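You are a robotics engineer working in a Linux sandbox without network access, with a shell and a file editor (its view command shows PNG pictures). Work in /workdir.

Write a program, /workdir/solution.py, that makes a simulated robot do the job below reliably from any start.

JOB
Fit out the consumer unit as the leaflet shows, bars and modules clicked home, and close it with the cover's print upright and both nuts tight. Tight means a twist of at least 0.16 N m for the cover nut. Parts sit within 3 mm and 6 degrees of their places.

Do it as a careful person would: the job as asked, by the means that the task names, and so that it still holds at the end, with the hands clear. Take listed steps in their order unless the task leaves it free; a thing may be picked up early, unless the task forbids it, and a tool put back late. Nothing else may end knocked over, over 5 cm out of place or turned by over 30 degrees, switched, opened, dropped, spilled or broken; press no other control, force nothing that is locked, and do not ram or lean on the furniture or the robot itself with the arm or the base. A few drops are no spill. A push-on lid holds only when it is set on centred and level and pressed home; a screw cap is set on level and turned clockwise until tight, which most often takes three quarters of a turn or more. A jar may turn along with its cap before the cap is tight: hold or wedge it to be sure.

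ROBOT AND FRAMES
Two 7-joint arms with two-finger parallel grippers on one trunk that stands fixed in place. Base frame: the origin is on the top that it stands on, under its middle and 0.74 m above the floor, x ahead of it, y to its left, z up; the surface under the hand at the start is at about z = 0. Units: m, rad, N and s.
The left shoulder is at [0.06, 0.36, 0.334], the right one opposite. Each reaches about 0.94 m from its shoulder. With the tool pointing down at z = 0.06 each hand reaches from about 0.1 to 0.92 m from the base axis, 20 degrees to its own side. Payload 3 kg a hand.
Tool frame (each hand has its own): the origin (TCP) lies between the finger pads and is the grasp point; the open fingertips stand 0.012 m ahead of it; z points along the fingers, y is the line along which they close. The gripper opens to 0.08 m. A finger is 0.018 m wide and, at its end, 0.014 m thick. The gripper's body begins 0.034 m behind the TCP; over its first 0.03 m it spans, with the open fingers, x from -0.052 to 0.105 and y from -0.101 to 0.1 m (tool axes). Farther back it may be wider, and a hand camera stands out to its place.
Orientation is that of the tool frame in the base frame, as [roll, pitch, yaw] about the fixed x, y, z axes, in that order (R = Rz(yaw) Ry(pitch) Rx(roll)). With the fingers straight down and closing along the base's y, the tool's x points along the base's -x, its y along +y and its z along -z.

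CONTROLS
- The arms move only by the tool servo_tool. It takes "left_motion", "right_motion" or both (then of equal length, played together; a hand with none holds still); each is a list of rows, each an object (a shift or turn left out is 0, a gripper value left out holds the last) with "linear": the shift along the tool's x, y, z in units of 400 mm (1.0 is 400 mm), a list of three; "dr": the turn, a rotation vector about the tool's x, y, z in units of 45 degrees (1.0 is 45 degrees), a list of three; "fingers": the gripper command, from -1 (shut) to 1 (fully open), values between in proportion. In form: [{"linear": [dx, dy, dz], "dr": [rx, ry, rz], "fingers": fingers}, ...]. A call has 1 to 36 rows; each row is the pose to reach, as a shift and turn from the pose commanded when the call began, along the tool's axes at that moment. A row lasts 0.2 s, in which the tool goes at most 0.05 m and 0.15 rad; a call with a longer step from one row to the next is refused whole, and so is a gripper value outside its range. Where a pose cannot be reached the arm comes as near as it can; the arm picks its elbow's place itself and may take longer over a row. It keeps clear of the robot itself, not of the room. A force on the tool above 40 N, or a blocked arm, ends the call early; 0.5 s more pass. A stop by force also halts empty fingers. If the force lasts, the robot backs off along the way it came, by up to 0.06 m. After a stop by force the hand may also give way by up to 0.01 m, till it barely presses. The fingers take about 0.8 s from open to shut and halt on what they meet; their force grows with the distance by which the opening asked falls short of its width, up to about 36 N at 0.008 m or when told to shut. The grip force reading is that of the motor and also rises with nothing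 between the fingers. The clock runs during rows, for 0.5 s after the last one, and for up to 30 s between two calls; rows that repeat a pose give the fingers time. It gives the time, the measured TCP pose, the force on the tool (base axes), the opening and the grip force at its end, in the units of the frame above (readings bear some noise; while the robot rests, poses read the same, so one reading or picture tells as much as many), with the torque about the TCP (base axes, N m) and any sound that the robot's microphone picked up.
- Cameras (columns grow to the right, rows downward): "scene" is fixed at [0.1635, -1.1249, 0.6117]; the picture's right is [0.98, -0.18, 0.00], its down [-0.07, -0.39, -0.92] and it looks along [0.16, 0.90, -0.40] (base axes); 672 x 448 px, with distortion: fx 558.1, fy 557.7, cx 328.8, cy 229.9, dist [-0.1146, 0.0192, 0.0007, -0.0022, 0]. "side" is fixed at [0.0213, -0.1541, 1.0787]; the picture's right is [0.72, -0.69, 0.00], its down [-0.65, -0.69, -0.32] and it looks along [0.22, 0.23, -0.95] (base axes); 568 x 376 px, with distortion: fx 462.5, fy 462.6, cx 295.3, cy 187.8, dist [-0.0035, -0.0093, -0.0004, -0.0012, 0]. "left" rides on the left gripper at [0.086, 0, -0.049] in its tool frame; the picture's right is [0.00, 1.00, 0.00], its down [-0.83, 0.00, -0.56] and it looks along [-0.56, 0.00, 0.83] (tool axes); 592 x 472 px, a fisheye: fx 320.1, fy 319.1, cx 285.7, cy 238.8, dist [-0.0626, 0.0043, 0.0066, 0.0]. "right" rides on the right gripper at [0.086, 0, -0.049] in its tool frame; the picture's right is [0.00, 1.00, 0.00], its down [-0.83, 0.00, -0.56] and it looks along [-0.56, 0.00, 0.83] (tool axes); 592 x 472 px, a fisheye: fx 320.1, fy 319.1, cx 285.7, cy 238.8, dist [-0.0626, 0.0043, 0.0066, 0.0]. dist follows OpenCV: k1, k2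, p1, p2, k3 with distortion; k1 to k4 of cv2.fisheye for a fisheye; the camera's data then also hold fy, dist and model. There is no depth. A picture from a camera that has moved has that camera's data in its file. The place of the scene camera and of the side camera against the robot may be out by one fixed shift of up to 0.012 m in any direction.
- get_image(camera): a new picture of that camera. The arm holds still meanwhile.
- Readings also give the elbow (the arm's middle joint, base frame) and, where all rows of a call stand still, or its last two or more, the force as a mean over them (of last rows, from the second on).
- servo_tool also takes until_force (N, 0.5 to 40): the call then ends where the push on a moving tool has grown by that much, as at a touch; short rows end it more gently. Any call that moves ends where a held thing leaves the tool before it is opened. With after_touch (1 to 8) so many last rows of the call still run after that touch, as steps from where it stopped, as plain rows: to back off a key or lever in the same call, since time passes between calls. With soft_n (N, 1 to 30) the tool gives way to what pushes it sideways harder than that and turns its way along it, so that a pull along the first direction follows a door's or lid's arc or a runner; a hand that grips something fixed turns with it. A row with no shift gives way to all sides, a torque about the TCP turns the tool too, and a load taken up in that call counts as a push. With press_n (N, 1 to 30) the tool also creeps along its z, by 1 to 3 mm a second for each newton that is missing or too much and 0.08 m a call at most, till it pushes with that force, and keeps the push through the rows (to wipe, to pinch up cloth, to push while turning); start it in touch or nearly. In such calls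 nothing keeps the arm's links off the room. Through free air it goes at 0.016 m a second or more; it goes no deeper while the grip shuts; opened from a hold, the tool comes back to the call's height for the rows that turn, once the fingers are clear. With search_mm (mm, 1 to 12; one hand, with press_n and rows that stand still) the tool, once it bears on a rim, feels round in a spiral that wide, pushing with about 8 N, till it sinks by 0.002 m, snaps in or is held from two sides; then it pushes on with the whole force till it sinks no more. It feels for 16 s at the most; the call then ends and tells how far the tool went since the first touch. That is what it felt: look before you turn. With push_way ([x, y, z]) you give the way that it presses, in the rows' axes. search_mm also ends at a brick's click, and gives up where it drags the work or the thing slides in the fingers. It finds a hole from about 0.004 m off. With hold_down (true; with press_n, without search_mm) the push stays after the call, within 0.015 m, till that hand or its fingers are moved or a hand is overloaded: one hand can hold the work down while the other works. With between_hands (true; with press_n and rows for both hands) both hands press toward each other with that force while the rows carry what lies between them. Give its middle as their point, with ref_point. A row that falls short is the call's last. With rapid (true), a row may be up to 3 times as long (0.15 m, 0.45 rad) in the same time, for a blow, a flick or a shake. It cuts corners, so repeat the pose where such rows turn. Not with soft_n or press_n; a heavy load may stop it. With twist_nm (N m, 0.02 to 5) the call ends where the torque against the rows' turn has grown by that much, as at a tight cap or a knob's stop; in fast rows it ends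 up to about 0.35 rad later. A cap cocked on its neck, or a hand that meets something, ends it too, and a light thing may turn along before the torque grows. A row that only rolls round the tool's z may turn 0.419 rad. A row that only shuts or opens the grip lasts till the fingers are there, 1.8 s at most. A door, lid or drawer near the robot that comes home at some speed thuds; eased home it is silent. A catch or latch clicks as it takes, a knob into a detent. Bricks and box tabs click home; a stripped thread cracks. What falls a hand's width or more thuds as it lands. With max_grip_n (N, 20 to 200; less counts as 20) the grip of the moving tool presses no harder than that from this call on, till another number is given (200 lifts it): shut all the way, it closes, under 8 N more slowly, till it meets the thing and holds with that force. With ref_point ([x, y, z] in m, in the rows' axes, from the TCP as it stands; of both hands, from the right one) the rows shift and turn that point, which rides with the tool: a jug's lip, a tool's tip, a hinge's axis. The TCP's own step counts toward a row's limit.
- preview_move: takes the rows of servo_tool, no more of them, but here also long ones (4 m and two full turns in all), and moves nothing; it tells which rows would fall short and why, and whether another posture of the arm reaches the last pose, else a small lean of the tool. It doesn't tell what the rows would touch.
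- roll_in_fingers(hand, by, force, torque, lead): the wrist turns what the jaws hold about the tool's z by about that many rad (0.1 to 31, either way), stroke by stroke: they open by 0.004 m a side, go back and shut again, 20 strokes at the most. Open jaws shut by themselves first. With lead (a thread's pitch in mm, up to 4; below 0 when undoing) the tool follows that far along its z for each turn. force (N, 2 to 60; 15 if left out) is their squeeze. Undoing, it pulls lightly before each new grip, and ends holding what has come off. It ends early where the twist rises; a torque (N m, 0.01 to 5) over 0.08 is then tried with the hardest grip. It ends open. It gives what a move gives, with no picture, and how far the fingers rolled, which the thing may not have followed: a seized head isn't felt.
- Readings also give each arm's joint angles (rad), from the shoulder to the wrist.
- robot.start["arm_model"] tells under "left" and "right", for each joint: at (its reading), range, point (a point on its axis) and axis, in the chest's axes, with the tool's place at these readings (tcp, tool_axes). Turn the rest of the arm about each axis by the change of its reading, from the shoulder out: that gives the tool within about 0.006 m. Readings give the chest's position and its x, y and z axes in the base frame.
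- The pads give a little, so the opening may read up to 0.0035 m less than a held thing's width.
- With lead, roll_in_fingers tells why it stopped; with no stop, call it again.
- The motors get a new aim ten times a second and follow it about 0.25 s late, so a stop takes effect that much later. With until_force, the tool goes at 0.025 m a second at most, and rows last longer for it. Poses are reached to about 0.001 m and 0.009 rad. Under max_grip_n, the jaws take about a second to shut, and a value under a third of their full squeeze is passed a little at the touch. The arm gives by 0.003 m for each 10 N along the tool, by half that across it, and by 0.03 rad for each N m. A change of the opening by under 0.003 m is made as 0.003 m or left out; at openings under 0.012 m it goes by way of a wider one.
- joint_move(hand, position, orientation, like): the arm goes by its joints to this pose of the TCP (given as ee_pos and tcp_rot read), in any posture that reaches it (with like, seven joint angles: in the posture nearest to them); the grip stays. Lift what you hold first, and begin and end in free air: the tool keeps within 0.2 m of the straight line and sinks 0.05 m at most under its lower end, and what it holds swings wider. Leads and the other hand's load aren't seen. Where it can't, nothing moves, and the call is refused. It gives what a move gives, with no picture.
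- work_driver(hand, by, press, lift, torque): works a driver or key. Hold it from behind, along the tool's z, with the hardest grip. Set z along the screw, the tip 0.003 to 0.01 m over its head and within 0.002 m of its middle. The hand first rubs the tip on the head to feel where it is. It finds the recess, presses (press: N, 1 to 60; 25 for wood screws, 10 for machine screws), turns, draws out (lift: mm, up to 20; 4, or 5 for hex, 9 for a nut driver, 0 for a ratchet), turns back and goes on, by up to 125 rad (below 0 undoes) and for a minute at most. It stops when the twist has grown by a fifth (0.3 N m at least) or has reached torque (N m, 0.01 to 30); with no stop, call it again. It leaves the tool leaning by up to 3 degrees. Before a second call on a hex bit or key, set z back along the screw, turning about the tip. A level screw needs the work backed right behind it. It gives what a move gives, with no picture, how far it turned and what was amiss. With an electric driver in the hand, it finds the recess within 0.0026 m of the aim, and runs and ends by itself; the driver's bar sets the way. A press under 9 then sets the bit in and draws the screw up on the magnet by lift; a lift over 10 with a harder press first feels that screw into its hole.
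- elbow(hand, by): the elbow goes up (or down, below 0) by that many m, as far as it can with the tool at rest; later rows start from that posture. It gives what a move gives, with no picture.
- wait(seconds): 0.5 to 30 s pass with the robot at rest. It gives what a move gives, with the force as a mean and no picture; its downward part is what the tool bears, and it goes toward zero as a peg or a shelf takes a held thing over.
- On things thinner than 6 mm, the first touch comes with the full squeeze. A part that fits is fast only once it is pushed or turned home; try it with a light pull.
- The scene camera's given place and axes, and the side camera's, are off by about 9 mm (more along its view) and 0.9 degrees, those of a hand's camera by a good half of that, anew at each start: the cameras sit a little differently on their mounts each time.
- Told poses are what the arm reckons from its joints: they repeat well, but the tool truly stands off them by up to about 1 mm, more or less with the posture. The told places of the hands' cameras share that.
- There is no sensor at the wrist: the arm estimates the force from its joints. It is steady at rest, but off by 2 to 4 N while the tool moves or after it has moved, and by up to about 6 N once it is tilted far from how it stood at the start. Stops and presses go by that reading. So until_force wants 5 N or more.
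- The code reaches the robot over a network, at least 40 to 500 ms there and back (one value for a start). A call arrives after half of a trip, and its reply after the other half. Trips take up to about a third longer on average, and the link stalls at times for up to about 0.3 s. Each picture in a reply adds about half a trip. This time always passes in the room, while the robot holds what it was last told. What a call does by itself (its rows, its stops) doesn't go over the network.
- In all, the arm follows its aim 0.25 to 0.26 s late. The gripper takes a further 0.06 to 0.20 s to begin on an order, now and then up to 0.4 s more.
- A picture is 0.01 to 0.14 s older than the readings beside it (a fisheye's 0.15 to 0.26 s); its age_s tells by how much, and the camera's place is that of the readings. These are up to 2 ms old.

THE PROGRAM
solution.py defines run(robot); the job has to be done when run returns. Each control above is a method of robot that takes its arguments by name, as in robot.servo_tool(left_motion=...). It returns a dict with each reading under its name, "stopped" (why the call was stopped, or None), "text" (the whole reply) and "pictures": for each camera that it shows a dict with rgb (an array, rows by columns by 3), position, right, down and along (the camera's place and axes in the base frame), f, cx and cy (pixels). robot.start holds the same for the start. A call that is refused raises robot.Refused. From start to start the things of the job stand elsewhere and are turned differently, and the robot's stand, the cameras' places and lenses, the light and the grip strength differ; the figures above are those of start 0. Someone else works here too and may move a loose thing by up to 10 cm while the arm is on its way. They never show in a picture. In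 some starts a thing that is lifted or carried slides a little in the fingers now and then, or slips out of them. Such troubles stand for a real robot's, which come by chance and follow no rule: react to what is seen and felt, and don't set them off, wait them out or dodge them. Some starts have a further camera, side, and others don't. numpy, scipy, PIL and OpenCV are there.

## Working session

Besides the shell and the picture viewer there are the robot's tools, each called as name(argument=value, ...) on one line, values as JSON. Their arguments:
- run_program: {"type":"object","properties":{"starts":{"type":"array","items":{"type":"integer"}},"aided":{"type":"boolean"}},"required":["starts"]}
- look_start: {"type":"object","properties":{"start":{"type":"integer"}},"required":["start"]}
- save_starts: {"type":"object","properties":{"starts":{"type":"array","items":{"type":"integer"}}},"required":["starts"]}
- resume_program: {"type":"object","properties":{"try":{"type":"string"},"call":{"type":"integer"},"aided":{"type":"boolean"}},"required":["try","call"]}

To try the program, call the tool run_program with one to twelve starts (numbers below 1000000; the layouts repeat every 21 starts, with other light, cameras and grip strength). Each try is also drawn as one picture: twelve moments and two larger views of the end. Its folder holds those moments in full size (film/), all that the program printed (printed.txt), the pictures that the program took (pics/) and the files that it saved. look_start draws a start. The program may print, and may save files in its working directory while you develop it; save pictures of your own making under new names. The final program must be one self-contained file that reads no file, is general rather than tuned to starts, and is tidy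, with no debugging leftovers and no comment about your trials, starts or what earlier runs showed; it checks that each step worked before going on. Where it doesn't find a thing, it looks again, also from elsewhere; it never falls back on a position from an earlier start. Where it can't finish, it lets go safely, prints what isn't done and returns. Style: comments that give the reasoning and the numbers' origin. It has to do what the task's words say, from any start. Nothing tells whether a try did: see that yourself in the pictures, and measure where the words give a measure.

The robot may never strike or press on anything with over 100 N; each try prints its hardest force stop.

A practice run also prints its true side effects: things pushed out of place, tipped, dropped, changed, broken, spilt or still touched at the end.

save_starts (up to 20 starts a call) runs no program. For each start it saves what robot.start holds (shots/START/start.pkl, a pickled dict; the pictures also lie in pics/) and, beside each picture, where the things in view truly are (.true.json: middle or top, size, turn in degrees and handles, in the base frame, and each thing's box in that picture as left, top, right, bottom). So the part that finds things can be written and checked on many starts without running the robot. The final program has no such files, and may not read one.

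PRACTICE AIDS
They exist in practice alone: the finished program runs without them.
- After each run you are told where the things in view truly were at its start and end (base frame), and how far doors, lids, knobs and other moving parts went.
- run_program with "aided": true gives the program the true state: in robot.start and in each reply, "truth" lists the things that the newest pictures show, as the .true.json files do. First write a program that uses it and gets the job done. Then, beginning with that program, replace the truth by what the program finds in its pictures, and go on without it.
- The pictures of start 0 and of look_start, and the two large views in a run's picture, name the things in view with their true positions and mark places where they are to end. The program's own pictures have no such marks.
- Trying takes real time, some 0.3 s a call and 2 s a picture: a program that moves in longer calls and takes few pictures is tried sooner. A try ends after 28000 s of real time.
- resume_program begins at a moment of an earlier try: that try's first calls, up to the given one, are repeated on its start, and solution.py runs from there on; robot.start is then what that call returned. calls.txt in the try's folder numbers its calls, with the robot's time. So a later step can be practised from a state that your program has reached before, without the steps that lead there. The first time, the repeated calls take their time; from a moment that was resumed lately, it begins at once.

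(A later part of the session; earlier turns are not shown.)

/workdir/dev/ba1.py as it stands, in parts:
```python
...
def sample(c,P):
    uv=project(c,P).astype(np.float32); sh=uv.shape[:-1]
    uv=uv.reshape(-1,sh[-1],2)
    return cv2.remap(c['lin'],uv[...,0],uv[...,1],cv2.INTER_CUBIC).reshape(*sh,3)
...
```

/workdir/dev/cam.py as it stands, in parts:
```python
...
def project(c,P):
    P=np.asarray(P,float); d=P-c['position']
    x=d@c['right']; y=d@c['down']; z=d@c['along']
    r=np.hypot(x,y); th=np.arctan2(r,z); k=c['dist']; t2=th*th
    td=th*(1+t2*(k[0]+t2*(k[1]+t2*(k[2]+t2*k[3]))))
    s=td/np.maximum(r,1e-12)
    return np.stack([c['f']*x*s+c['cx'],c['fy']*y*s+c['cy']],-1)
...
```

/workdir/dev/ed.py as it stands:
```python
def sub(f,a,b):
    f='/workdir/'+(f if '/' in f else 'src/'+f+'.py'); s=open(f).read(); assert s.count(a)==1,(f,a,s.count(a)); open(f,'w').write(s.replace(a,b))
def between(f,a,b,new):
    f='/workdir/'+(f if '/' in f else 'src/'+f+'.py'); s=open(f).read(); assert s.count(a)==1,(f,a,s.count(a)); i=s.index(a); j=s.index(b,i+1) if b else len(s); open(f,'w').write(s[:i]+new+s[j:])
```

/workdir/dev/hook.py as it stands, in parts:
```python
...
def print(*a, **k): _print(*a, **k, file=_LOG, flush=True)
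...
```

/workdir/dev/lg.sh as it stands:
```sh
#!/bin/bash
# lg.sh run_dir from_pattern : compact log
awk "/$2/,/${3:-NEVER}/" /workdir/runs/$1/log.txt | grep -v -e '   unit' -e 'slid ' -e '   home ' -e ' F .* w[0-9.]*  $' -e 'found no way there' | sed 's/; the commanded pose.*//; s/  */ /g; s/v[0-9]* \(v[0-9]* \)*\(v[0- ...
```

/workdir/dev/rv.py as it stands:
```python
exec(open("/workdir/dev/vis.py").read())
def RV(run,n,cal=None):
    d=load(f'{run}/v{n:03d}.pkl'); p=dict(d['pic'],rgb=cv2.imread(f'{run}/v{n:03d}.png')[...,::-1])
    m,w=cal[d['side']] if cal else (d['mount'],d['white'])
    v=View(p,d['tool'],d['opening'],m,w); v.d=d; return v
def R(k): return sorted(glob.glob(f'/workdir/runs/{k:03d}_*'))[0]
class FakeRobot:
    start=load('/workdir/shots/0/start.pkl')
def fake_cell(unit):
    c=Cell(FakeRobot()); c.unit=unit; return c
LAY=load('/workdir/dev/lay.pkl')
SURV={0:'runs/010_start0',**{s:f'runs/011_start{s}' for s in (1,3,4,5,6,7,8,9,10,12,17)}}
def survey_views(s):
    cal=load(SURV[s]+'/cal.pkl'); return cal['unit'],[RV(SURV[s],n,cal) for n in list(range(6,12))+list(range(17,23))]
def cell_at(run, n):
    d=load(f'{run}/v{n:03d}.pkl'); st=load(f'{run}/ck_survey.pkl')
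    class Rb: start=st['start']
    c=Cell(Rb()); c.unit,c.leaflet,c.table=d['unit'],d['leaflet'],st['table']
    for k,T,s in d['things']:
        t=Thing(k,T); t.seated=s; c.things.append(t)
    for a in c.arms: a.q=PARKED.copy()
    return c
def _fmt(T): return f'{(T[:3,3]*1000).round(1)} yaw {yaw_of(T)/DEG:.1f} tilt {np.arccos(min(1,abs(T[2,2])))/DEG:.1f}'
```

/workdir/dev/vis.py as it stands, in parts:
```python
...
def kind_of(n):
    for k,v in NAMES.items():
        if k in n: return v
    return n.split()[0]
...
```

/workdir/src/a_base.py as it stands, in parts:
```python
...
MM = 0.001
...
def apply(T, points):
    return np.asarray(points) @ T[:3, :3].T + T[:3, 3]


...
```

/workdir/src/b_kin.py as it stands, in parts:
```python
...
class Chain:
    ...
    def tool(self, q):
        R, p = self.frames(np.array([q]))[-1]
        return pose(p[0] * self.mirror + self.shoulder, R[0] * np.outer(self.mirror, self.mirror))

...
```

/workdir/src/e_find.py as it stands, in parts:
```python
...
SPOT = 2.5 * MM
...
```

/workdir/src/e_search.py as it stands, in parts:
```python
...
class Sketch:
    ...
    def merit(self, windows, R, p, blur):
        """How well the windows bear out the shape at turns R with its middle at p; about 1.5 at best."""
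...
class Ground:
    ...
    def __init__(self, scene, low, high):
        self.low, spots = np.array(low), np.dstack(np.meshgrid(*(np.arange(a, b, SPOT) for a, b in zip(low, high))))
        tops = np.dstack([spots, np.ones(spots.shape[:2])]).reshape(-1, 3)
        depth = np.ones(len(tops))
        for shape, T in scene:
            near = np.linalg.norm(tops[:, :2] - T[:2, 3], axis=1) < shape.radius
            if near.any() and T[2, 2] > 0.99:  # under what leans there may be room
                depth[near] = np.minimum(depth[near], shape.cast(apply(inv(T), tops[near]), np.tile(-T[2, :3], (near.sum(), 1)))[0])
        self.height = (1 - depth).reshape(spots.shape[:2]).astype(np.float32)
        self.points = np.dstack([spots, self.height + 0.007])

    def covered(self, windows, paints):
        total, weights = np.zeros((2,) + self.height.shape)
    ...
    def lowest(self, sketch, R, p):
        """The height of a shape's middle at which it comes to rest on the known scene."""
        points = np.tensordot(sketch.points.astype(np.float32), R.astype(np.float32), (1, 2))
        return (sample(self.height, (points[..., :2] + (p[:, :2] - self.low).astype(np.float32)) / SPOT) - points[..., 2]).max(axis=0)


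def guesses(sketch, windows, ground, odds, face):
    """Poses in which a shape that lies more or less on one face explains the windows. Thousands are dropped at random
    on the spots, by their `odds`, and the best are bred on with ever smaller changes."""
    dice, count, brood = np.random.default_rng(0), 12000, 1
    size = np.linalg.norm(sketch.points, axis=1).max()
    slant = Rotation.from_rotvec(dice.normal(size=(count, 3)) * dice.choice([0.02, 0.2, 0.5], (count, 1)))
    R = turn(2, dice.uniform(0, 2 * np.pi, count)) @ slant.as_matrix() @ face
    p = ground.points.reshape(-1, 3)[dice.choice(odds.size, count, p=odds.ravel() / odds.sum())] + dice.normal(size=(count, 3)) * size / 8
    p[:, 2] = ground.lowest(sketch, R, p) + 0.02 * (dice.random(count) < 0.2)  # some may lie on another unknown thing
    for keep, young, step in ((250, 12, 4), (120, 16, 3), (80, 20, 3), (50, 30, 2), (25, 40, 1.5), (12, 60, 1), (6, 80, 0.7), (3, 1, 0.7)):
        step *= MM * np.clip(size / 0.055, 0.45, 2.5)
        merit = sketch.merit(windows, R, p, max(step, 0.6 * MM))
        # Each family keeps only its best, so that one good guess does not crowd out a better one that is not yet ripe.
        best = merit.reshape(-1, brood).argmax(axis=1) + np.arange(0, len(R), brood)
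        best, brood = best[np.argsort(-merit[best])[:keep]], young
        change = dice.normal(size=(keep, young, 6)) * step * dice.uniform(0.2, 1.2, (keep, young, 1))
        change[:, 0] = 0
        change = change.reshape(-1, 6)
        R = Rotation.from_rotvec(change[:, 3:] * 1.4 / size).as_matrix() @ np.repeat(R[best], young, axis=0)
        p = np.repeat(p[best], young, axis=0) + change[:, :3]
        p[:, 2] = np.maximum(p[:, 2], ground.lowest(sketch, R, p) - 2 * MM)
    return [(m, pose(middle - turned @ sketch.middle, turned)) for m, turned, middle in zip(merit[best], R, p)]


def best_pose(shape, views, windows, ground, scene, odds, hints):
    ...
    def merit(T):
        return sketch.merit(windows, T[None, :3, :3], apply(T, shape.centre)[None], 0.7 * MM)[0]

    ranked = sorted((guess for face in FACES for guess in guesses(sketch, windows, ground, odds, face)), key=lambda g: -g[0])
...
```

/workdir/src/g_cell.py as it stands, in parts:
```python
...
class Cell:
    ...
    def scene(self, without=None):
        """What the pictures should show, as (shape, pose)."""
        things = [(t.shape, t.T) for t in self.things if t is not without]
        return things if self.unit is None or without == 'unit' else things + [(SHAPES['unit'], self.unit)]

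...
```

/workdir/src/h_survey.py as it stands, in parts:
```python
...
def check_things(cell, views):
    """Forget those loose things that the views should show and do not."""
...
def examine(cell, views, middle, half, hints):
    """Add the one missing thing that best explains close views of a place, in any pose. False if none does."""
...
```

```bash
cd /workdir; cat > dev/t70.py <<'E'
exec(open('/workdir/dev/rv.py').read())
ims=[]
for r,n in (('042_start1',36),('042_start7',32),('042_start7',36),('044_start12',53),('045_start15',216),('045_start16',80),('045_start15',221),('045_start16',92)):
    v=RV('runs/'+r,n); d=v.d; k,held=d['load']; T=v.tool@held
    c=v.project(apply(T,[(0,0,0.012)]))[0].astype(int)
    im=v.rgb[c[1]-60:c[1]+60,c[0]-40:c[0]+40,::-1]
    im=np.clip(im/110,0,1)**0.8*255
    ims.append(cv2.resize(im.astype(np.uint8),(320,480),interpolation=cv2.INTER_CUBIC))
cv2.imwrite('view/a.png',np.vstack([np.hstack(ims[:4]),np.hstack(ims[4:])]))
E
python3 dev/t70.py
```

```text
(no output)
```

View /workdir/view/a.png

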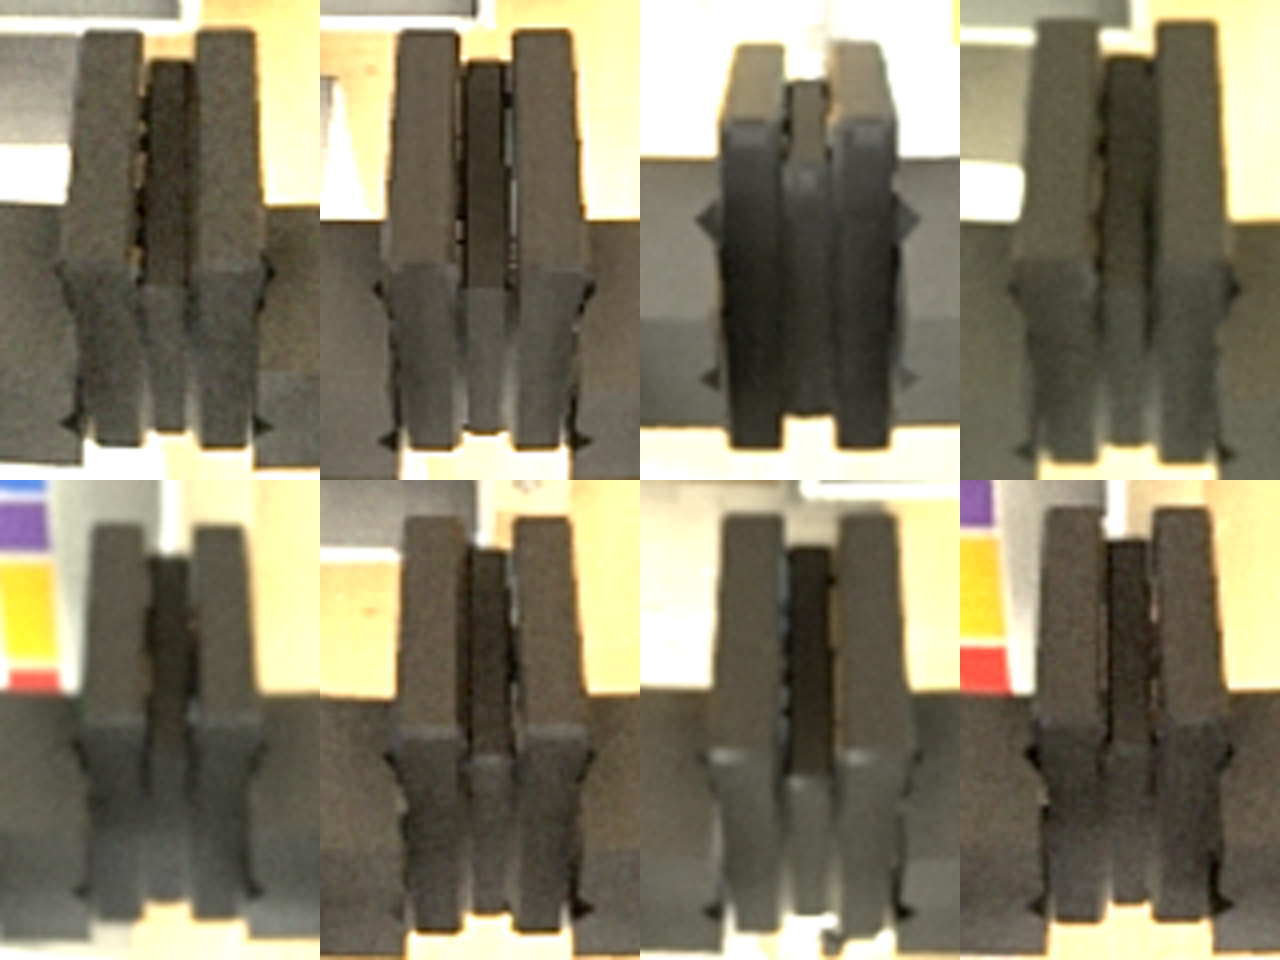

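```bash
cd /workdir; dev/lg.sh 045_start15 'STEP 18' 'NEVER' 150 | head -34; cat dev/t64.py
```

```text
STEP 18 nut
 choice right cost 11 q [ 0.1 0.2 -0. 2.4 -0. 0.5 -0.3] [ 572.6 -323.6 22.3] yaw -161.0 tilt 0.0 
 v368 sight nut 0.88 -0.2 1.9 -0.0 0 -0 0
 DRILL drop nut [ 571.6 -322.1 127.3] yaw -161.0 tilt 0.1
 [4139] servo r 571.7 -322.0 127.4 F -2 1 -2 w30.7 thud 
nut: the nut has slipped out of the fingers
 v370 suspects 0.10 [0.36 0.05 0.04] 0.27 [ 0.52 -0.25 0.01] 
 v375 examine nut 1.17 0.70 [ 0.517 -0.255 0.006] [-0.12 0.2 0.97] 
 check nut 0.65 0.3 -1.7 0.4 0 26 107
 turn nut right cost 21 w 0.020 [ 526.7 -250.8 15.9] yaw 19.6 tilt 13.8 -> [ 480.2 -347. 21.1] yaw 29.9 tilt 0.0 
 v376 sight nut 0.77 -0.7 2.1 -0.5 -0 -38 -154
 [4213] servo r 480.6 -347.4 19.4 F -2 0 3 w18.8 touch
 choice right cost 8 q [ 0. 0. 0. 2.7 -0. 0.4 0. ] [ 475. -350. 22.6] yaw 179.9 tilt 0.0 
 v377 sight nut 0.73 1.9 -0.9 -0.0 -0 0 52
 [4236] servo r 475.1 -348.0 24.5 F -2 0 4 w9.6 the force on the tool passed its limit at 40 N (the readings are from 
nut: the fingers did not close on the nut as they should
 v380 suspects 0.10 [0.36 0.05 0.04] 0.25 [ 0.48 -0.35 0.01] 
 v385 examine nut 1.19 0.71 [ 0.477 -0.348 0.004] [-0.01 -0.03 1. ] 
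 check nut 0.51 -1.1 -0.9 -0.0 -0 0 -0
 choice right cost 10 q [ 0. 0. 0. 2.7 0. 0.4 -0.4] [ 476.7 -346.2 22.6] yaw -152.5 tilt 0.0 
 v386 sight nut 0.80 2.8 -0.1 -0.0 0 0 105
 v387 held nut 0.29 -0.0 -0.0 -0.0 0 -0 -0
 v388 held nut 0.54 0.0 0.0 0.0 -0 0 0
 [4322] servo r 360.3 185.3 117.4 F -2 1 2 w18.2 touch
 touch 0 0 -0.3 0.3 5.4 1 -5 -4
 [4325] servo r 361.1 184.7 117.4 F -2 0 1 w18.2 touch
 touch 0 0.8 0.1 1.2 5.4 4 2 5
 [4328] servo r 358.8 184.7 117.4 F 0 1 2 w18.2 touch
 touch 0 -0.8 0.0 -1.3 5.4 -4 6 -4
 touch 1.2 0 2.1 0.1 -0.4 0 -7 5
 rolled {'by': 6.3, 'lead': 1, 'torque': 0.08} [359.6 181.6 108.7] yaw -120.9 tilt 0.2 0.0298 
 rolled {'by': 6.3, 'lead': 1, 'torque': 0.08} [360. 182.2 110.3] yaw -122.3 tilt 0.4 0.0166 
 rolled {'by': 6.3, 'lead': 1, 'torque': 0.08} [359.9 182.6 109.3] yaw -123.2 tilt 0.2 0.0169 
 rolled {'by': 6.3, 'lead': 1, 'torque': 0.08} [359.7 181.9 108.4] yaw -124.6 tilt 0.4 0.017 
exec(open('/workdir/dev/rv.py').read())
def debug(t,T=None): print(t)
cases=[('runs/043_start10',(42,43,44),(0.256,0.512),None),('runs/043_start11',(69,70,71),(0.218,0.218),None),('runs/043_start11',(98,99,100),(0.2,0.15),None),
('runs/042_start9',(69,70,71),(0.206,-0.512),None),('runs/042_start9',(77,78,79),(0.386,-0.306),None),('runs/043_start11',(31,32,33),(0.42,0.06),None),
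('runs/043_start11',tuple(range(106,116)),None,('nut',)),('runs/043_start10',tuple(range(50,61)),None,('comb',))]
for run,ns,xy,drop in cases:
    c=cell_at(run,ns[-1]); views=[RV(run,n) for n in ns]
    if drop: c.things=[t for t in c.things if t.kind not in drop]
    area=np.clip([(xy[0]-0.2,xy[1]-0.2),(xy[0]+0.2,xy[1]+0.2)],*AREA) if xy else AREA
    suspects(c,views,area)
for run,ns,m,h in (('runs/043_start11',range(34,39),(0.36,0,0.04),0.18),('runs/043_start10',range(28,33),(0.36,0.05,0.04),0.18),('runs/043_start11',range(92,97),(0.24,0.22,0.01),0.1),('runs/043_start11',range(72,77),(0.36,0,0.04),0.18)):
    c=cell_at(run,ns[-1]); examine(c,[RV(run,n) for n in ns],np.array(m),h)
```

```bash
cd /workdir; cat > dev/t70.py <<'E'
exec(open('/workdir/dev/rv.py').read())
ims=[]
for n,p in [(n,(0.517,-0.255,0.006)) for n in range(371,376)]+[(n,(0.477,-0.348,0.006)) for n in range(381,386)]+[(368,(0.5726,-0.3236,0.009)),(376,(0.517,-0.255,0.006)),(377,(0.477,-0.348,0.006)),(386,(0.477,-0.348,0.006)),(387,None)]:
    v=RV('runs/045_start15',n); d=v.d
    if p is None: p=(v.tool@d['load'][1])[:3,3]
    c=v.project(np.array([p]))[0].astype(int)
    im=v.rgb[c[1]-32:c[1]+32,c[0]-32:c[0]+32,::-1]
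    ims.append(cv2.resize(im.astype(np.uint8),(224,224),interpolation=cv2.INTER_CUBIC))
cv2.imwrite('view/a.png',np.vstack([np.hstack(ims[i:i+5]) for i in (0,5,10)]))
E
python3 dev/t70.py
```

```text
(no output)
```

View /workdir/view/a.png

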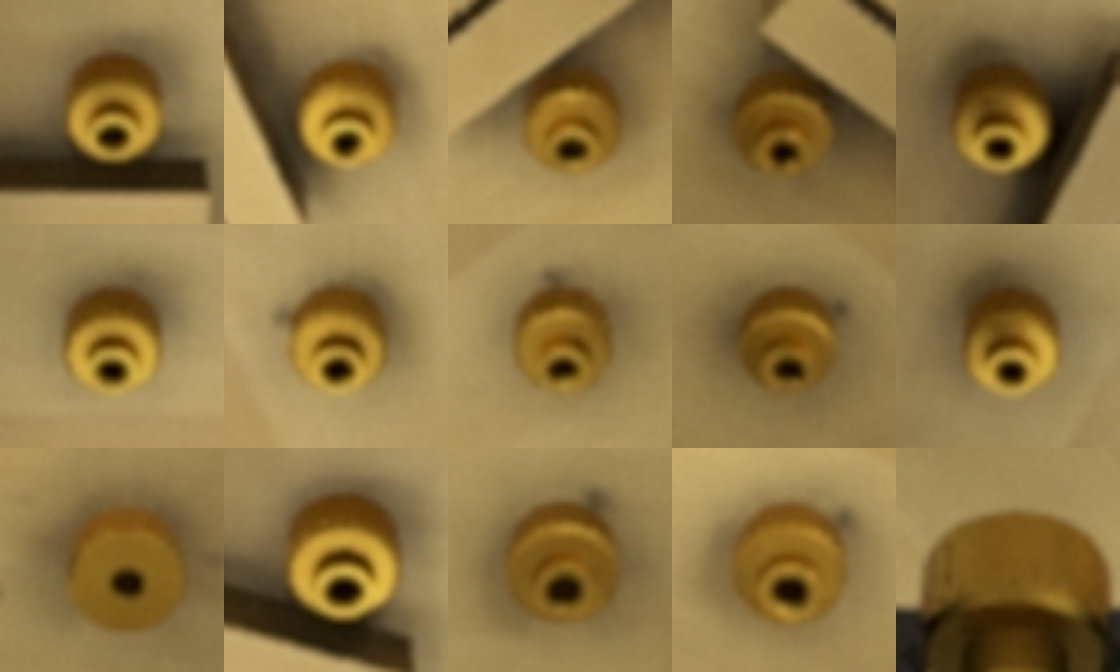

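```bash
cd /workdir; cat > dev/cases.py <<'E'
"""All recorded close examinations: run, view numbers, logged results."""
import re,glob,pickle
def cases():
    out=[]
    for f in sorted(glob.glob('/workdir/runs/0*/log.txt')):
        L=open(f).read().splitlines(); run=f[:-8]
        for i,l in enumerate(L):
            if 'examine' in l and re.match(r'\s*v\d',l) or (re.match(r'\s*v\d+\s+v\d+',l) and 'check' in l and any('examine' in m and not re.match(r'\s*v\d',m) for m in L[i+1:i+3]) and not any('suspects' in m for m in L[i+1:i+2])):
                ns=[int(x) for x in re.findall(r'v(\d+)',l)][-5:]
                res=[]
                for j,m in enumerate(L[i:i+12]):
                    if j and (re.match(r'\s*v\d',m) or not ('examine' in m or 'check' in m)): break
                    if 'examine' in m: res.append(m[m.index('examine')+8:])
                out.append((run,ns,res))
    return out
if __name__=='__main__':
    for k,(run,ns,res) in enumerate(cases()):
        if 'nut' in res[0] or float(res[0].split()[1])<1.15: print(k,run[-11:],ns[0],len(ns),' | '.join(re.sub(r' +',' ',r) for r in res[:2]))
    print(k)
E
python3 dev/cases.py | cut -c1-170
```

```text
10 043_start10 45 5 earth 0.49 0.26 [0.43 0.11 0.043] [-0. 1. 0.09] 
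11 043_start10 61 5 earth 0.60 0.35 [0.429 0.11 0.043] [-0.01 1. 0.02] 
12 043_start10 78 5 earth 0.51 0.29 [0.429 0.11 0.043] [-0. 1. 0.09] 
13 043_start10 94 5 earth 0.58 0.34 [0.429 0.11 0.044] [-0. 1. 0.02] 
14 043_start10 111 5 earth 0.49 0.25 [0.429 0.11 0.043] [-0. 1. 0.07] 
15 043_start10 127 5 earth 0.48 0.25 [0.429 0.11 0.043] [-0. 1. 0.1] 
16 043_start10 144 5 earth 0.56 0.32 [0.429 0.11 0.044] [ 0. 1. -0.01] 
17 043_start10 160 5 earth 0.51 0.30 [0.429 0.105 0.044] [-0.01 1. 0.01] 
18 043_start10 177 5 earth 0.57 0.34 [0.429 0.109 0.044] [-0.02 1. -0.03] 
19 043_start10 193 5 earth 0.58 0.34 [0.429 0.11 0.044] [-0.01 1. -0.03] 
20 043_start10 210 5 earth 0.51 0.27 [0.429 0.11 0.043] [-0. 1. 0.09] 
23 043_start11 72 5 earth 0.62 0.40 [0.429 0.06 0.043] [0. 1. 0.] 
24 043_start11 87 5 earth 0.35 0.36 [0.415 0.057 0.043] [-0. 1. -0.02] 
26 043_start11 101 5 earth 0.58 0.36 [0.429 0.06 0.043] [-0.01 1. 0.06] 
27 043_start11 116 5 earth 0.63 0.41 [0.428 0.06 0.043] [-0.01 1. 0.02] 
28 043_start11 133 5 earth 0.64 0.41 [0.429 0.06 0.043] [0. 1. 0.01] 
29 043_start11 148 5 earth 0.66 0.44 [0.429 0.06 0.043] [-0. 1. 0.] 
30 043_start11 165 5 earth 0.57 0.37 [0.429 0.061 0.042] [ 0.01 1. -0.04] 
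31 043_start11 180 5 earth 0.54 0.32 [0.428 0.06 0.043] [0. 0.99 0.11] 
32 043_start11 197 5 earth 0.65 0.42 [0.428 0.06 0.043] [0.01 1. 0.03] 
33 043_start11 212 5 earth 0.66 0.41 [0.428 0.06 0.043] [0. 1. 0.03] 
34 043_start11 229 5 earth 0.57 0.35 [0.429 0.06 0.043] [-0.01 1. -0. ] 
35 043_start11 244 5 earth 0.55 0.33 [0.429 0.06 0.043] [ 0. 1. -0.05] 
36 043_start11 261 5 earth 0.48 0.29 [0.429 0.06 0.043] [-0.02 1. -0.05] 
40 044_start12 133 5 comb 0.52 0.35 [0.309 0.134 0.045] [-0.09 -0.26 0.96] 
41 044_start12 138 5 comb 0.43 0.31 [0.409 0.02 0.036] [-0.02 -0.33 0.94] 
42 044_start12 154 5 comb 0.12 0.15 [0.492 0.317 0.072] [-0.49 -0.06 0.87] 
43 044_start12 159 5 comb 0.39 0.29 [0.288 0.064 0.025] [ 0.01 -0.21 0.98] 
44 044_start12 164 5 comb 0.05 0.15 [0.451 0.353 0.081] [0.53 0.45 0.72] 
45 044_start12 181 5 comb 0.51 0.33 [0.309 0.137 0.043] [0.02 0.24 0.97] 
46 044_start12 197 5 comb 0.53 0.39 [0.308 0.12 0.045] [0.09 0.27 0.96] 
47 044_start12 202 5 comb 0.13 0.14 [0.489 0.308 0.108] [ 1. -0.03 -0.08] 
48 044_start12 219 5 comb 0.58 0.42 [0.308 0.128 0.045] [-0.09 -0.27 0.96] 
49 044_start12 231 5 comb 0.39 0.40 [0.375 0.104 0.1 ] [ 0.09 -0.6 0.79] 
50 044_start12 247 5 comb 0.31 0.26 [0.369 0.124 0.106] [-0.01 0.82 0.58] 
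51 044_start12 272 5 nut 1.25 0.76 [0.36 0.234 0.097] [-0.04 0.07 1. ] 
56 044_start13 179 5 nut 1.27 0.75 [0.36 0.234 0.097] [0.06 0.07 1. ] 
68 045_start15 119 5 inlet 0.54 0.38 [ 0.28 -0.08 0.031] [-1. 0.04 -0.03] 
71 045_start15 142 5 inlet 0.73 0.47 [0.282 0.172 0.037] [ 0.09 -0.17 -0.98] 
72 045_start15 147 5 inlet 0.45 0.32 [0.281 0.176 0.035] [-0.02 -0.17 0.99] 
73 045_start15 163 5 inlet 0.45 0.25 [0.283 0.169 0.039] [-0.35 0.66 0.66] 
74 045_start15 168 5 inlet 0.71 0.48 [0.281 0.17 0.04 ] [0.27 0.17 0.95] 
75 045_start15 185 5 inlet 0.56 0.43 [0.438 0.112 0.038] [-0.33 -0.07 -0.94] 
76 045_start15 190 5 inlet 0.28 0.28 [ 0.381 -0.333 0.074] [-0.21 0.39 0.89] 
77 045_start15 195 5 inlet 0.61 0.46 [0.283 0.173 0.037] [0.1 0.68 0.72] 
80 045_start15 249 5 blue 0.18 0.27 [ 0.252 -0.037 0.05 ] [ 0.16 0.25 -0.95] 
85 045_start15 315 5 comb 0.61 0.54 [0.409 0.009 0.038] [-0.16 -0.16 0.97] 
86 045_start15 320 5 comb 0.70 0.49 [0.321 0.044 0.066] [0. 0.29 0.96] 
87 045_start15 336 5 comb 1.08 0.88 [0.33 0.056 0.071] [-0.01 0.33 0.95] 
89 045_start15 358 5 nut 1.07 0.66 [ 0.36 -0.083 0.097] [0.01 0.04 1. ] 
90 045_start15 371 5 nut 1.17 0.70 [ 0.517 -0.255 0.006] [-0.12 0.2 0.97] 
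91 045_start15 381 5 nut 1.19 0.71 [ 0.477 -0.348 0.004] [-0.01 -0.03 1. ] 
92 045_start15 392 5 nut 0.96 0.55 [0.36 0.183 0.091] [ 0.2 -0.07 -0.98] 
93 045_start15 397 5 nut 0.92 0.66 [0.361 0.184 0.091] [0.21 0.97 0.15] 
94 045_start15 413 5 nut 0.96 0.66 [0.359 0.182 0.09 ] [ 0.43 0.9 -0.06] 
95 045_start15 418 5 nut 0.89 0.66 [0.36 0.184 0.09 ] [-0.31 -0.95 0.07] 
96 045_start15 435 5 nut 1.02 0.58 [0.36 0.183 0.092] [-0.08 0.21 -0.97] 
97 045_start15 444 5 nut 0.96 0.56 [0.36 0.183 0.092] [-0.1 0.2 -0.97] 
98 045_start15 449 5 nut 0.96 0.59 [0.362 0.185 0.088] [-0.56 0.22 0.8 ] 
99 045_start15 465 5 nut 1.00 0.56 [0.36 0.183 0.093] [-0.04 0.08 -1. ] 
100 045_start15 470 5 nut 0.91 0.64 [0.36 0.184 0.089] [-0.6 -0.78 0.18] 
101 045_start15 487 5 nut 0.93 0.54 [0.36 0.183 0.092] [-0.01 0.24 -0.97] 
102 045_start15 492 5 nut 0.92 0.54 [0.36 0.184 0.092] [-0. 0.03 -1. ] 
108 045_start16 109 5 blue 0.71 0.59 [ 0.312 -0.045 0.055] [-0.42 -0.12 -0.9 ] 
109 045_start16 124 5 blue 0.33 0.26 [0.457 0.362 0.09 ] [-0.12 -0. -0.99] 
110 045_start16 129 5 blue 0.30 0.19 [0.372 0.395 0.056] [ 0.88 0.03 -0.47] 
111 045_start16 134 5 blue 0.76 0.68 [ 0.371 -0.032 0.057] [ 0.16 0.15 -0.98] 
112 045_start16 139 5 blue 0.29 0.23 [0.37 0.399 0.058] [ 0.85 -0.14 -0.5 ] 
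113 045_start16 156 5 blue 0.29 0.18 [0.371 0.395 0.055] [-0.88 -0.03 -0.47] 
114 045_start16 161 5 blue 0.36 0.27 [0.393 0.408 0.061] [ 0.77 -0.06 -0.64] 
115 045_start16 166 5 blue 0.62 0.49 [0.4 0.083 0.085] [ 0.63 -0.05 -0.77] 
116 045_start16 171 5 blue 0.35 0.26 [0.484 0.367 0.08 ] [-0.72 -0.01 -0.7 ] 
116
```

```bash
cd /workdir; cat > dev/t70.py <<'E'
exec(open('/workdir/dev/rv.py').read())
ims=[]
for n in list(range(109,114))+[134,136,138]:
    v=RV('runs/045_start16',n); d=v.d
    tr=[t for t in d['truth'] if 'blue' in t['name'] and abs(t['centre'][1])<0.15]
    print(n,tr)
    c=v.project(np.array([tr[0]['centre']]))[0].astype(int)
    im=v.rgb[c[1]-90:c[1]+90,c[0]-90:c[0]+90,::-1]
    ims.append(cv2.resize(im.astype(np.uint8),(320,320),interpolation=cv2.INTER_CUBIC))
cv2.imwrite('view/a.png',np.vstack([np.hstack(ims[i:i+4]) for i in (0,4)]))
E
python3 dev/t70.py | cut -c1-200 | awk 'NR==1||NR==6'
```

```text
109 [{'name': 'blue marked breaker', 'centre': [0.36, 0.018, 0.06], 'size': [0.018, 0.082, 0.073], 'yaw': -90.0, 'tilt': 0, 'foot_top_z': [0.023, 0.096]}]
134 [{'name': 'blue marked breaker', 'centre': [0.36, 0.018, 0.06], 'size': [0.018, 0.082, 0.073], 'yaw': -90.0, 'tilt': 0, 'foot_top_z': [0.023, 0.096]}]
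```

View /workdir/view/a.png

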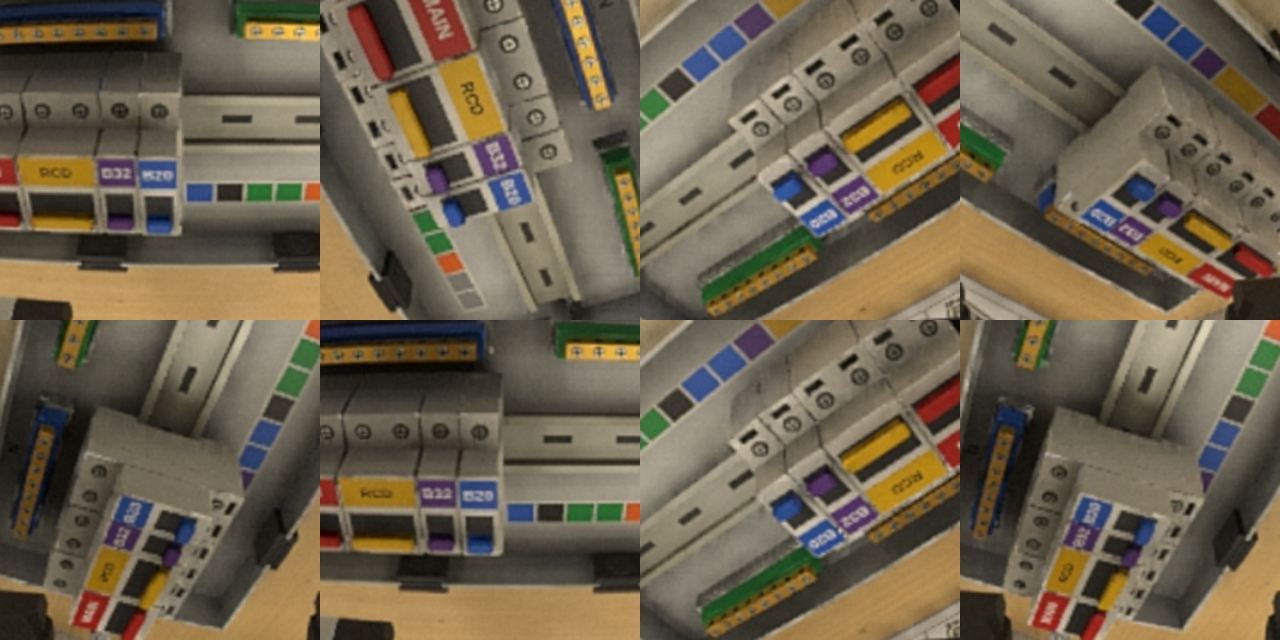

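```bash
cd /workdir; cat > dev/t71.py <<'E'
"""examine() on all recorded cases against the truth."""
exec(open('/workdir/dev/rv.py').read())
from cases import cases
import multiprocessing as mp
cv2.setNumThreads(1)
SKIP=set(range(11,21))|set(range(24,37))-{25}|{45,46,47,93,94,95,97,98,99,100,101,102,112,113,114}
def one(k):
    run,ns,res=cases()[k]
    try:
        c=cell_at(run,ns[-1]); views=[RV(run,n) for n in ns]
    except Exception as e: return None
    A=sum(np.eye(3)-np.outer(v.told[:3,2],v.told[:3,2]) for v in views); m=np.linalg.solve(A,sum((np.eye(3)-np.outer(v.told[:3,2],v.told[:3,2]))@v.told[:3,3] for v in views))
    half=0.18 if np.linalg.norm(m[:2]-c.unit[:2,3])<0.01 else 0.1
    kinds=[r.split()[0] for r in res]; out=[]
    globals()['missing']=lambda cell: list(dict.fromkeys(kinds))
    globals()['debug']=lambda t,T=None: out.append(t) if t.startswith('examine') else None
    check_things(c,views); t0=time.process_time()
    ok=examine(c,views,m,half,[])
    best=max(out,key=lambda t: float(t.split()[2]))[8:]
    kind=best.split()[0]; p=np.array(best.split('[')[1].split(']')[0].split(),float)
    known=[apply(t.T,t.shape.centre) for t in c.things[:len(c.things)-ok]]
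    tr=[t for v in views for t in (v.d['truth'] or []) if kind_of(t['name']) in kinds and min(np.linalg.norm(np.array(t['centre'])-q) for q in known)>0.008 and np.linalg.norm(np.array(t['centre'])[:2]-m[:2])<half]
    t=min(tr,key=lambda t: np.linalg.norm(t['centre']-p),default=None)
    err=t and np.linalg.norm(t['centre']-p)*1000
    tag='nut?' if kind=='nut' else ('ok' if ok and t and err<5 else 'none' if not ok and not t else 'MISS' if not ok else 'WRONG')
    return f"{k} {tag} {' '.join(best.split())} was {res[0].split()[1]} | {t and (kind_of(t['name']),t['centre'],t['tilt'],round(err))} {time.process_time()-t0:.0f}s"
if __name__=='__main__':
    ks=[int(a) for a in sys.argv[1:]] or [k for k in range(len(cases())) if k not in SKIP]
    with mp.Pool(2) as P:
        for r in P.imap(one,ks):
            if r: print(r,flush=True)
E
cat > /tmp/e.py <<'E'
exec(open('/workdir/dev/ed.py').read())
sub('e_search','''        self.points = np.dstack([spots, self.height + 0.007])
''','''        self.points = np.dstack([spots, self.height + 0.007])
        self.floors = np.dstack([cv2.erode(self.height, np.ones((3, 3))), self.height])
''')
sub('e_search','''        """The height of a shape's middle at which it comes to rest on the known scene."""
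        points = np.tensordot(sketch.points.astype(np.float32), R.astype(np.float32), (1, 2))
        return (sample(self.height, (points[..., :2] + (p[:, :2] - self.low).astype(np.float32)) / SPOT) - points[..., 2]).max(axis=0)
''','''        """The heights of a shape's middle at rest on the known scene: if it slides past edges that it grazes, and if not."""
        points = np.tensordot(sketch.points.astype(np.float32), R.astype(np.float32), (1, 2))
        floors = sample(self.floors, (points[..., :2] + (p[:, :2] - self.low).astype(np.float32)) / SPOT)
        return (floors - points[..., 2:]).max(axis=0).T
''')
sub('e_search','''    p[:, 2] = ground.lowest(sketch, R, p) + 0.02 * (dice.random(count) < 0.2)  # some may lie on another unknown thing
''','''    p[:, 2] = np.where(dice.random(count) < 0.5, *ground.lowest(sketch, R, p))
    p[:, 2] += 0.02 * (dice.random(count) < 0.2)  # some may lie on another unknown thing
''')
sub('e_search','ground.lowest(sketch, R, p) - 2 * MM)','ground.lowest(sketch, R, p)[0] - 2 * MM)')
sub('e_search','''        return sketch.merit(windows, T[None, :3, :3], apply(T, shape.centre)[None], 0.7 * MM)[0]
''','''        R, p = T[None, :3, :3], apply(T, shape.centre)[None]
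        sunk = (ground.lowest(sketch, R, p)[0, 0] - p[0, 2]) / MM
        return sketch.merit(windows, R, p, 0.7 * MM)[0] - 0.1 * np.clip(sunk - 1.5, 0, 3)
''')
E
python3 /tmp/e.py; export OMP_NUM_THREADS=1 OPENBLAS_NUM_THREADS=1; timeout 570 python3 dev/t71.py > /tmp/t71a.txt; cut -c1-150 /tmp/t71a.txt | grep -v ' ok '; grep ' ok ' /tmp/t71a.txt | awk '{printf "%s:%s %s/%s; ", $1,$3,$4,$5}'
```

```text
10 none earth 0.28 0.19 [0.444 0.108 0.023] [0.01 0.99 0.14] was 0.49 | None 17s
23 none earth 0.30 0.25 [ 0.422 -0.059 0.034] [-0.01 -0.03 -1. ] was 0.62 | None 17s
39 nut? nut 1.73 0.92 [ 0.591 -0.219 0.009] [0.05 0. 1. ] was 1.50 | ('comb', [0.56, -0.159, 0.004], 90, 68) 18s
40 none comb 0.47 0.30 [0.309 0.1 0.042] [-0. 0.26 0.97] was 0.52 | None 21s
41 none comb 0.63 0.37 [0.44 0.028 0.024] [0. 0.98 0.17] was 0.43 | None 17s
42 none comb 0.13 0.14 [0.489 0.348 0.102] [ 0.99 -0.14 -0.06] was 0.12 | None 12s
43 none comb 0.63 0.52 [0.312 0.088 0.044] [-0.11 -0.22 0.97] was 0.39 | None 15s
44 none comb 0.05 0.13 [0.454 0.356 0.077] [0.55 0.37 0.75] was 0.05 | None 10s
48 none comb 0.59 0.43 [0.309 0.13 0.044] [-0.1 -0.26 0.96] was 0.58 | None 15s
49 none comb 0.41 0.71 [0.27 0.104 0.061] [ 0.01 -0.1 1. ] was 0.39 | None 17s
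50 none comb 0.41 0.70 [0.453 0.053 0.031] [0.14 0.2 0.97] was 0.31 | None 16s
51 nut? nut 1.27 0.76 [0.359 0.233 0.096] [-0.02 0.05 1. ] was 1.25 | None 12s
56 nut? nut 1.30 0.76 [0.359 0.234 0.097] [-0. 0.05 1. ] was 1.27 | None 13s
68 none inlet 0.52 0.40 [ 0.279 -0.081 0.029] [-1. -0. 0.03] was 0.54 | None 9s
71 none inlet 0.75 0.39 [0.28 0.176 0.032] [ 0.63 0.67 -0.4 ] was 0.73 | None 11s
72 none inlet 0.61 0.39 [0.353 0.174 0.035] [-0.99 0.09 0.09] was 0.45 | None 8s
73 none inlet 0.63 0.44 [0.358 0.173 0.035] [ 0.05 -0.08 -1. ] was 0.45 | None 9s
74 none inlet 0.71 0.36 [0.283 0.183 0.034] [-0.78 0.43 0.46] was 0.71 | None 10s
75 none inlet 0.56 0.36 [0.373 0.179 0.033] [-1. -0.03 0.03] was 0.56 | None 11s
76 none inlet 0.27 0.27 [ 0.374 -0.338 0.072] [-0.99 -0.16 0.03] was 0.28 | None 8s
77 none inlet 0.69 0.40 [0.366 0.171 0.037] [ 0.03 0.05 -1. ] was 0.61 | None 10s
80 none blue 0.17 0.24 [ 0.253 -0.077 0.053] [ 0.1 -0.09 -0.99] was 0.18 | None 8s
83 MISS orange 0.66 0.49 [0.4 0.037 0.086] [-0.68 -0.02 -0.74] was 1.21 | ('orange', [0.376, -0.051, 0.058], 34, 95) 15s
85 MISS comb 0.85 0.90 [0.323 0.059 0.066] [0. 0.09 1. ] was 0.61 | ('comb', [0.324, 0.05, 0.067], 0, 9) 15s
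86 WRONG comb 1.01 0.79 [0.322 0.058 0.066] [-0. 0.14 0.99] was 0.70 | ('comb', [0.324, 0.05, 0.067], 0, 8) 14s
87 MISS comb 0.94 0.97 [0.324 0.051 0.066] [ 0. -0.01 1. ] was 1.08 | ('comb', [0.324, 0.05, 0.067], 0, 1) 15s
89 nut? nut 1.09 0.68 [ 0.36 -0.083 0.096] [0.05 0.03 1. ] was 1.07 | None 12s
90 nut? nut 1.12 0.56 [ 0.519 -0.254 0.009] [-0.03 -0.04 -1. ] was 1.17 | None 6s
91 nut? nut 1.18 0.63 [ 0.477 -0.348 0.009] [-0.01 0.05 -1. ] was 1.19 | None 6s
92 nut? nut 1.13 0.62 [0.36 0.183 0.092] [-0.01 0.02 -1. ] was 0.96 | None 9s
96 nut? nut 1.13 0.62 [0.36 0.183 0.092] [-0.01 0.01 -1. ] was 1.02 | None 8s
109 none blue 0.32 0.24 [0.457 0.361 0.089] [-0.12 0.03 -0.99] was 0.33 | None 9s
110 none blue 0.31 0.19 [0.371 0.394 0.055] [-0.88 0. -0.47] was 0.30 | None 9s
111 MISS blue 0.75 0.69 [ 0.345 -0.04 0.051] [ 0.2 -0.13 -0.97] was 0.76 | ('blue', [0.36, 0.018, 0.06], 0, 61) 14s
115 MISS blue 0.85 0.73 [ 0.346 -0.036 0.049] [ 0.2 -0. -0.98] was 0.62 | ('blue', [0.36, 0.018, 0.06], 0, 57) 16s
116 none blue 0.34 0.24 [0.471 0.373 0.051] [-0.87 -0.1 -0.48] was 0.35 | None 11s
0:green 1.61/0.92; 1:green 1.47/0.94; 2:green 1.73/0.97; 3:green 1.74/0.97; 4:green 1.74/0.97; 5:green 1.73/0.97; 6:green 1.73/0.97; 7:green 1.74/0.98; 8:green 1.56/0.92; 9:neutral 1.57/0.84; 21:neutral 1.46/0.75; 22:neutral 1.46/0.75; 25:earth 1.67/0.95; 37:earth 1.71/0.97; 38:inlet 1.45/0.77; 52:neutral 1.66/0.91; 53:neutral 1.65/0.93; 54:earth 1.63/0.90; 55:inlet 1.87/0.92; 57:neutral 1.67/0.87; 58:neutral 1.65/0.86; 59:neutral 1.66/0.86; 60:neutral 1.67/0.87; 61:neutral 1.66/0.85; 62:neutral 1.67/0.86; 63:neutral 1.65/0.87; 64:neutral 1.68/0.86; 65:neutral 1.68/0.87; 66:neutral 1.66/0.86; 67:neutral 1.42/0.76; 69:inlet 1.56/0.86; 70:inlet 1.48/0.90; 78:inlet 1.56/0.96; 79:blue 1.70/0.91; 81:blue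 1.36/0.95; 82:blue 1.75/0.88; 84:orange 1.56/0.84; 88:cover 2.14/0.98; 103:neutral 1.64/0.88; 104:inlet 1.75/0.77; 105:inlet 1.50/0.88; 106:inlet 1.50/0.87; 107:inlet 1.52/0.90; 108:blue 1.32/0.85; 
```

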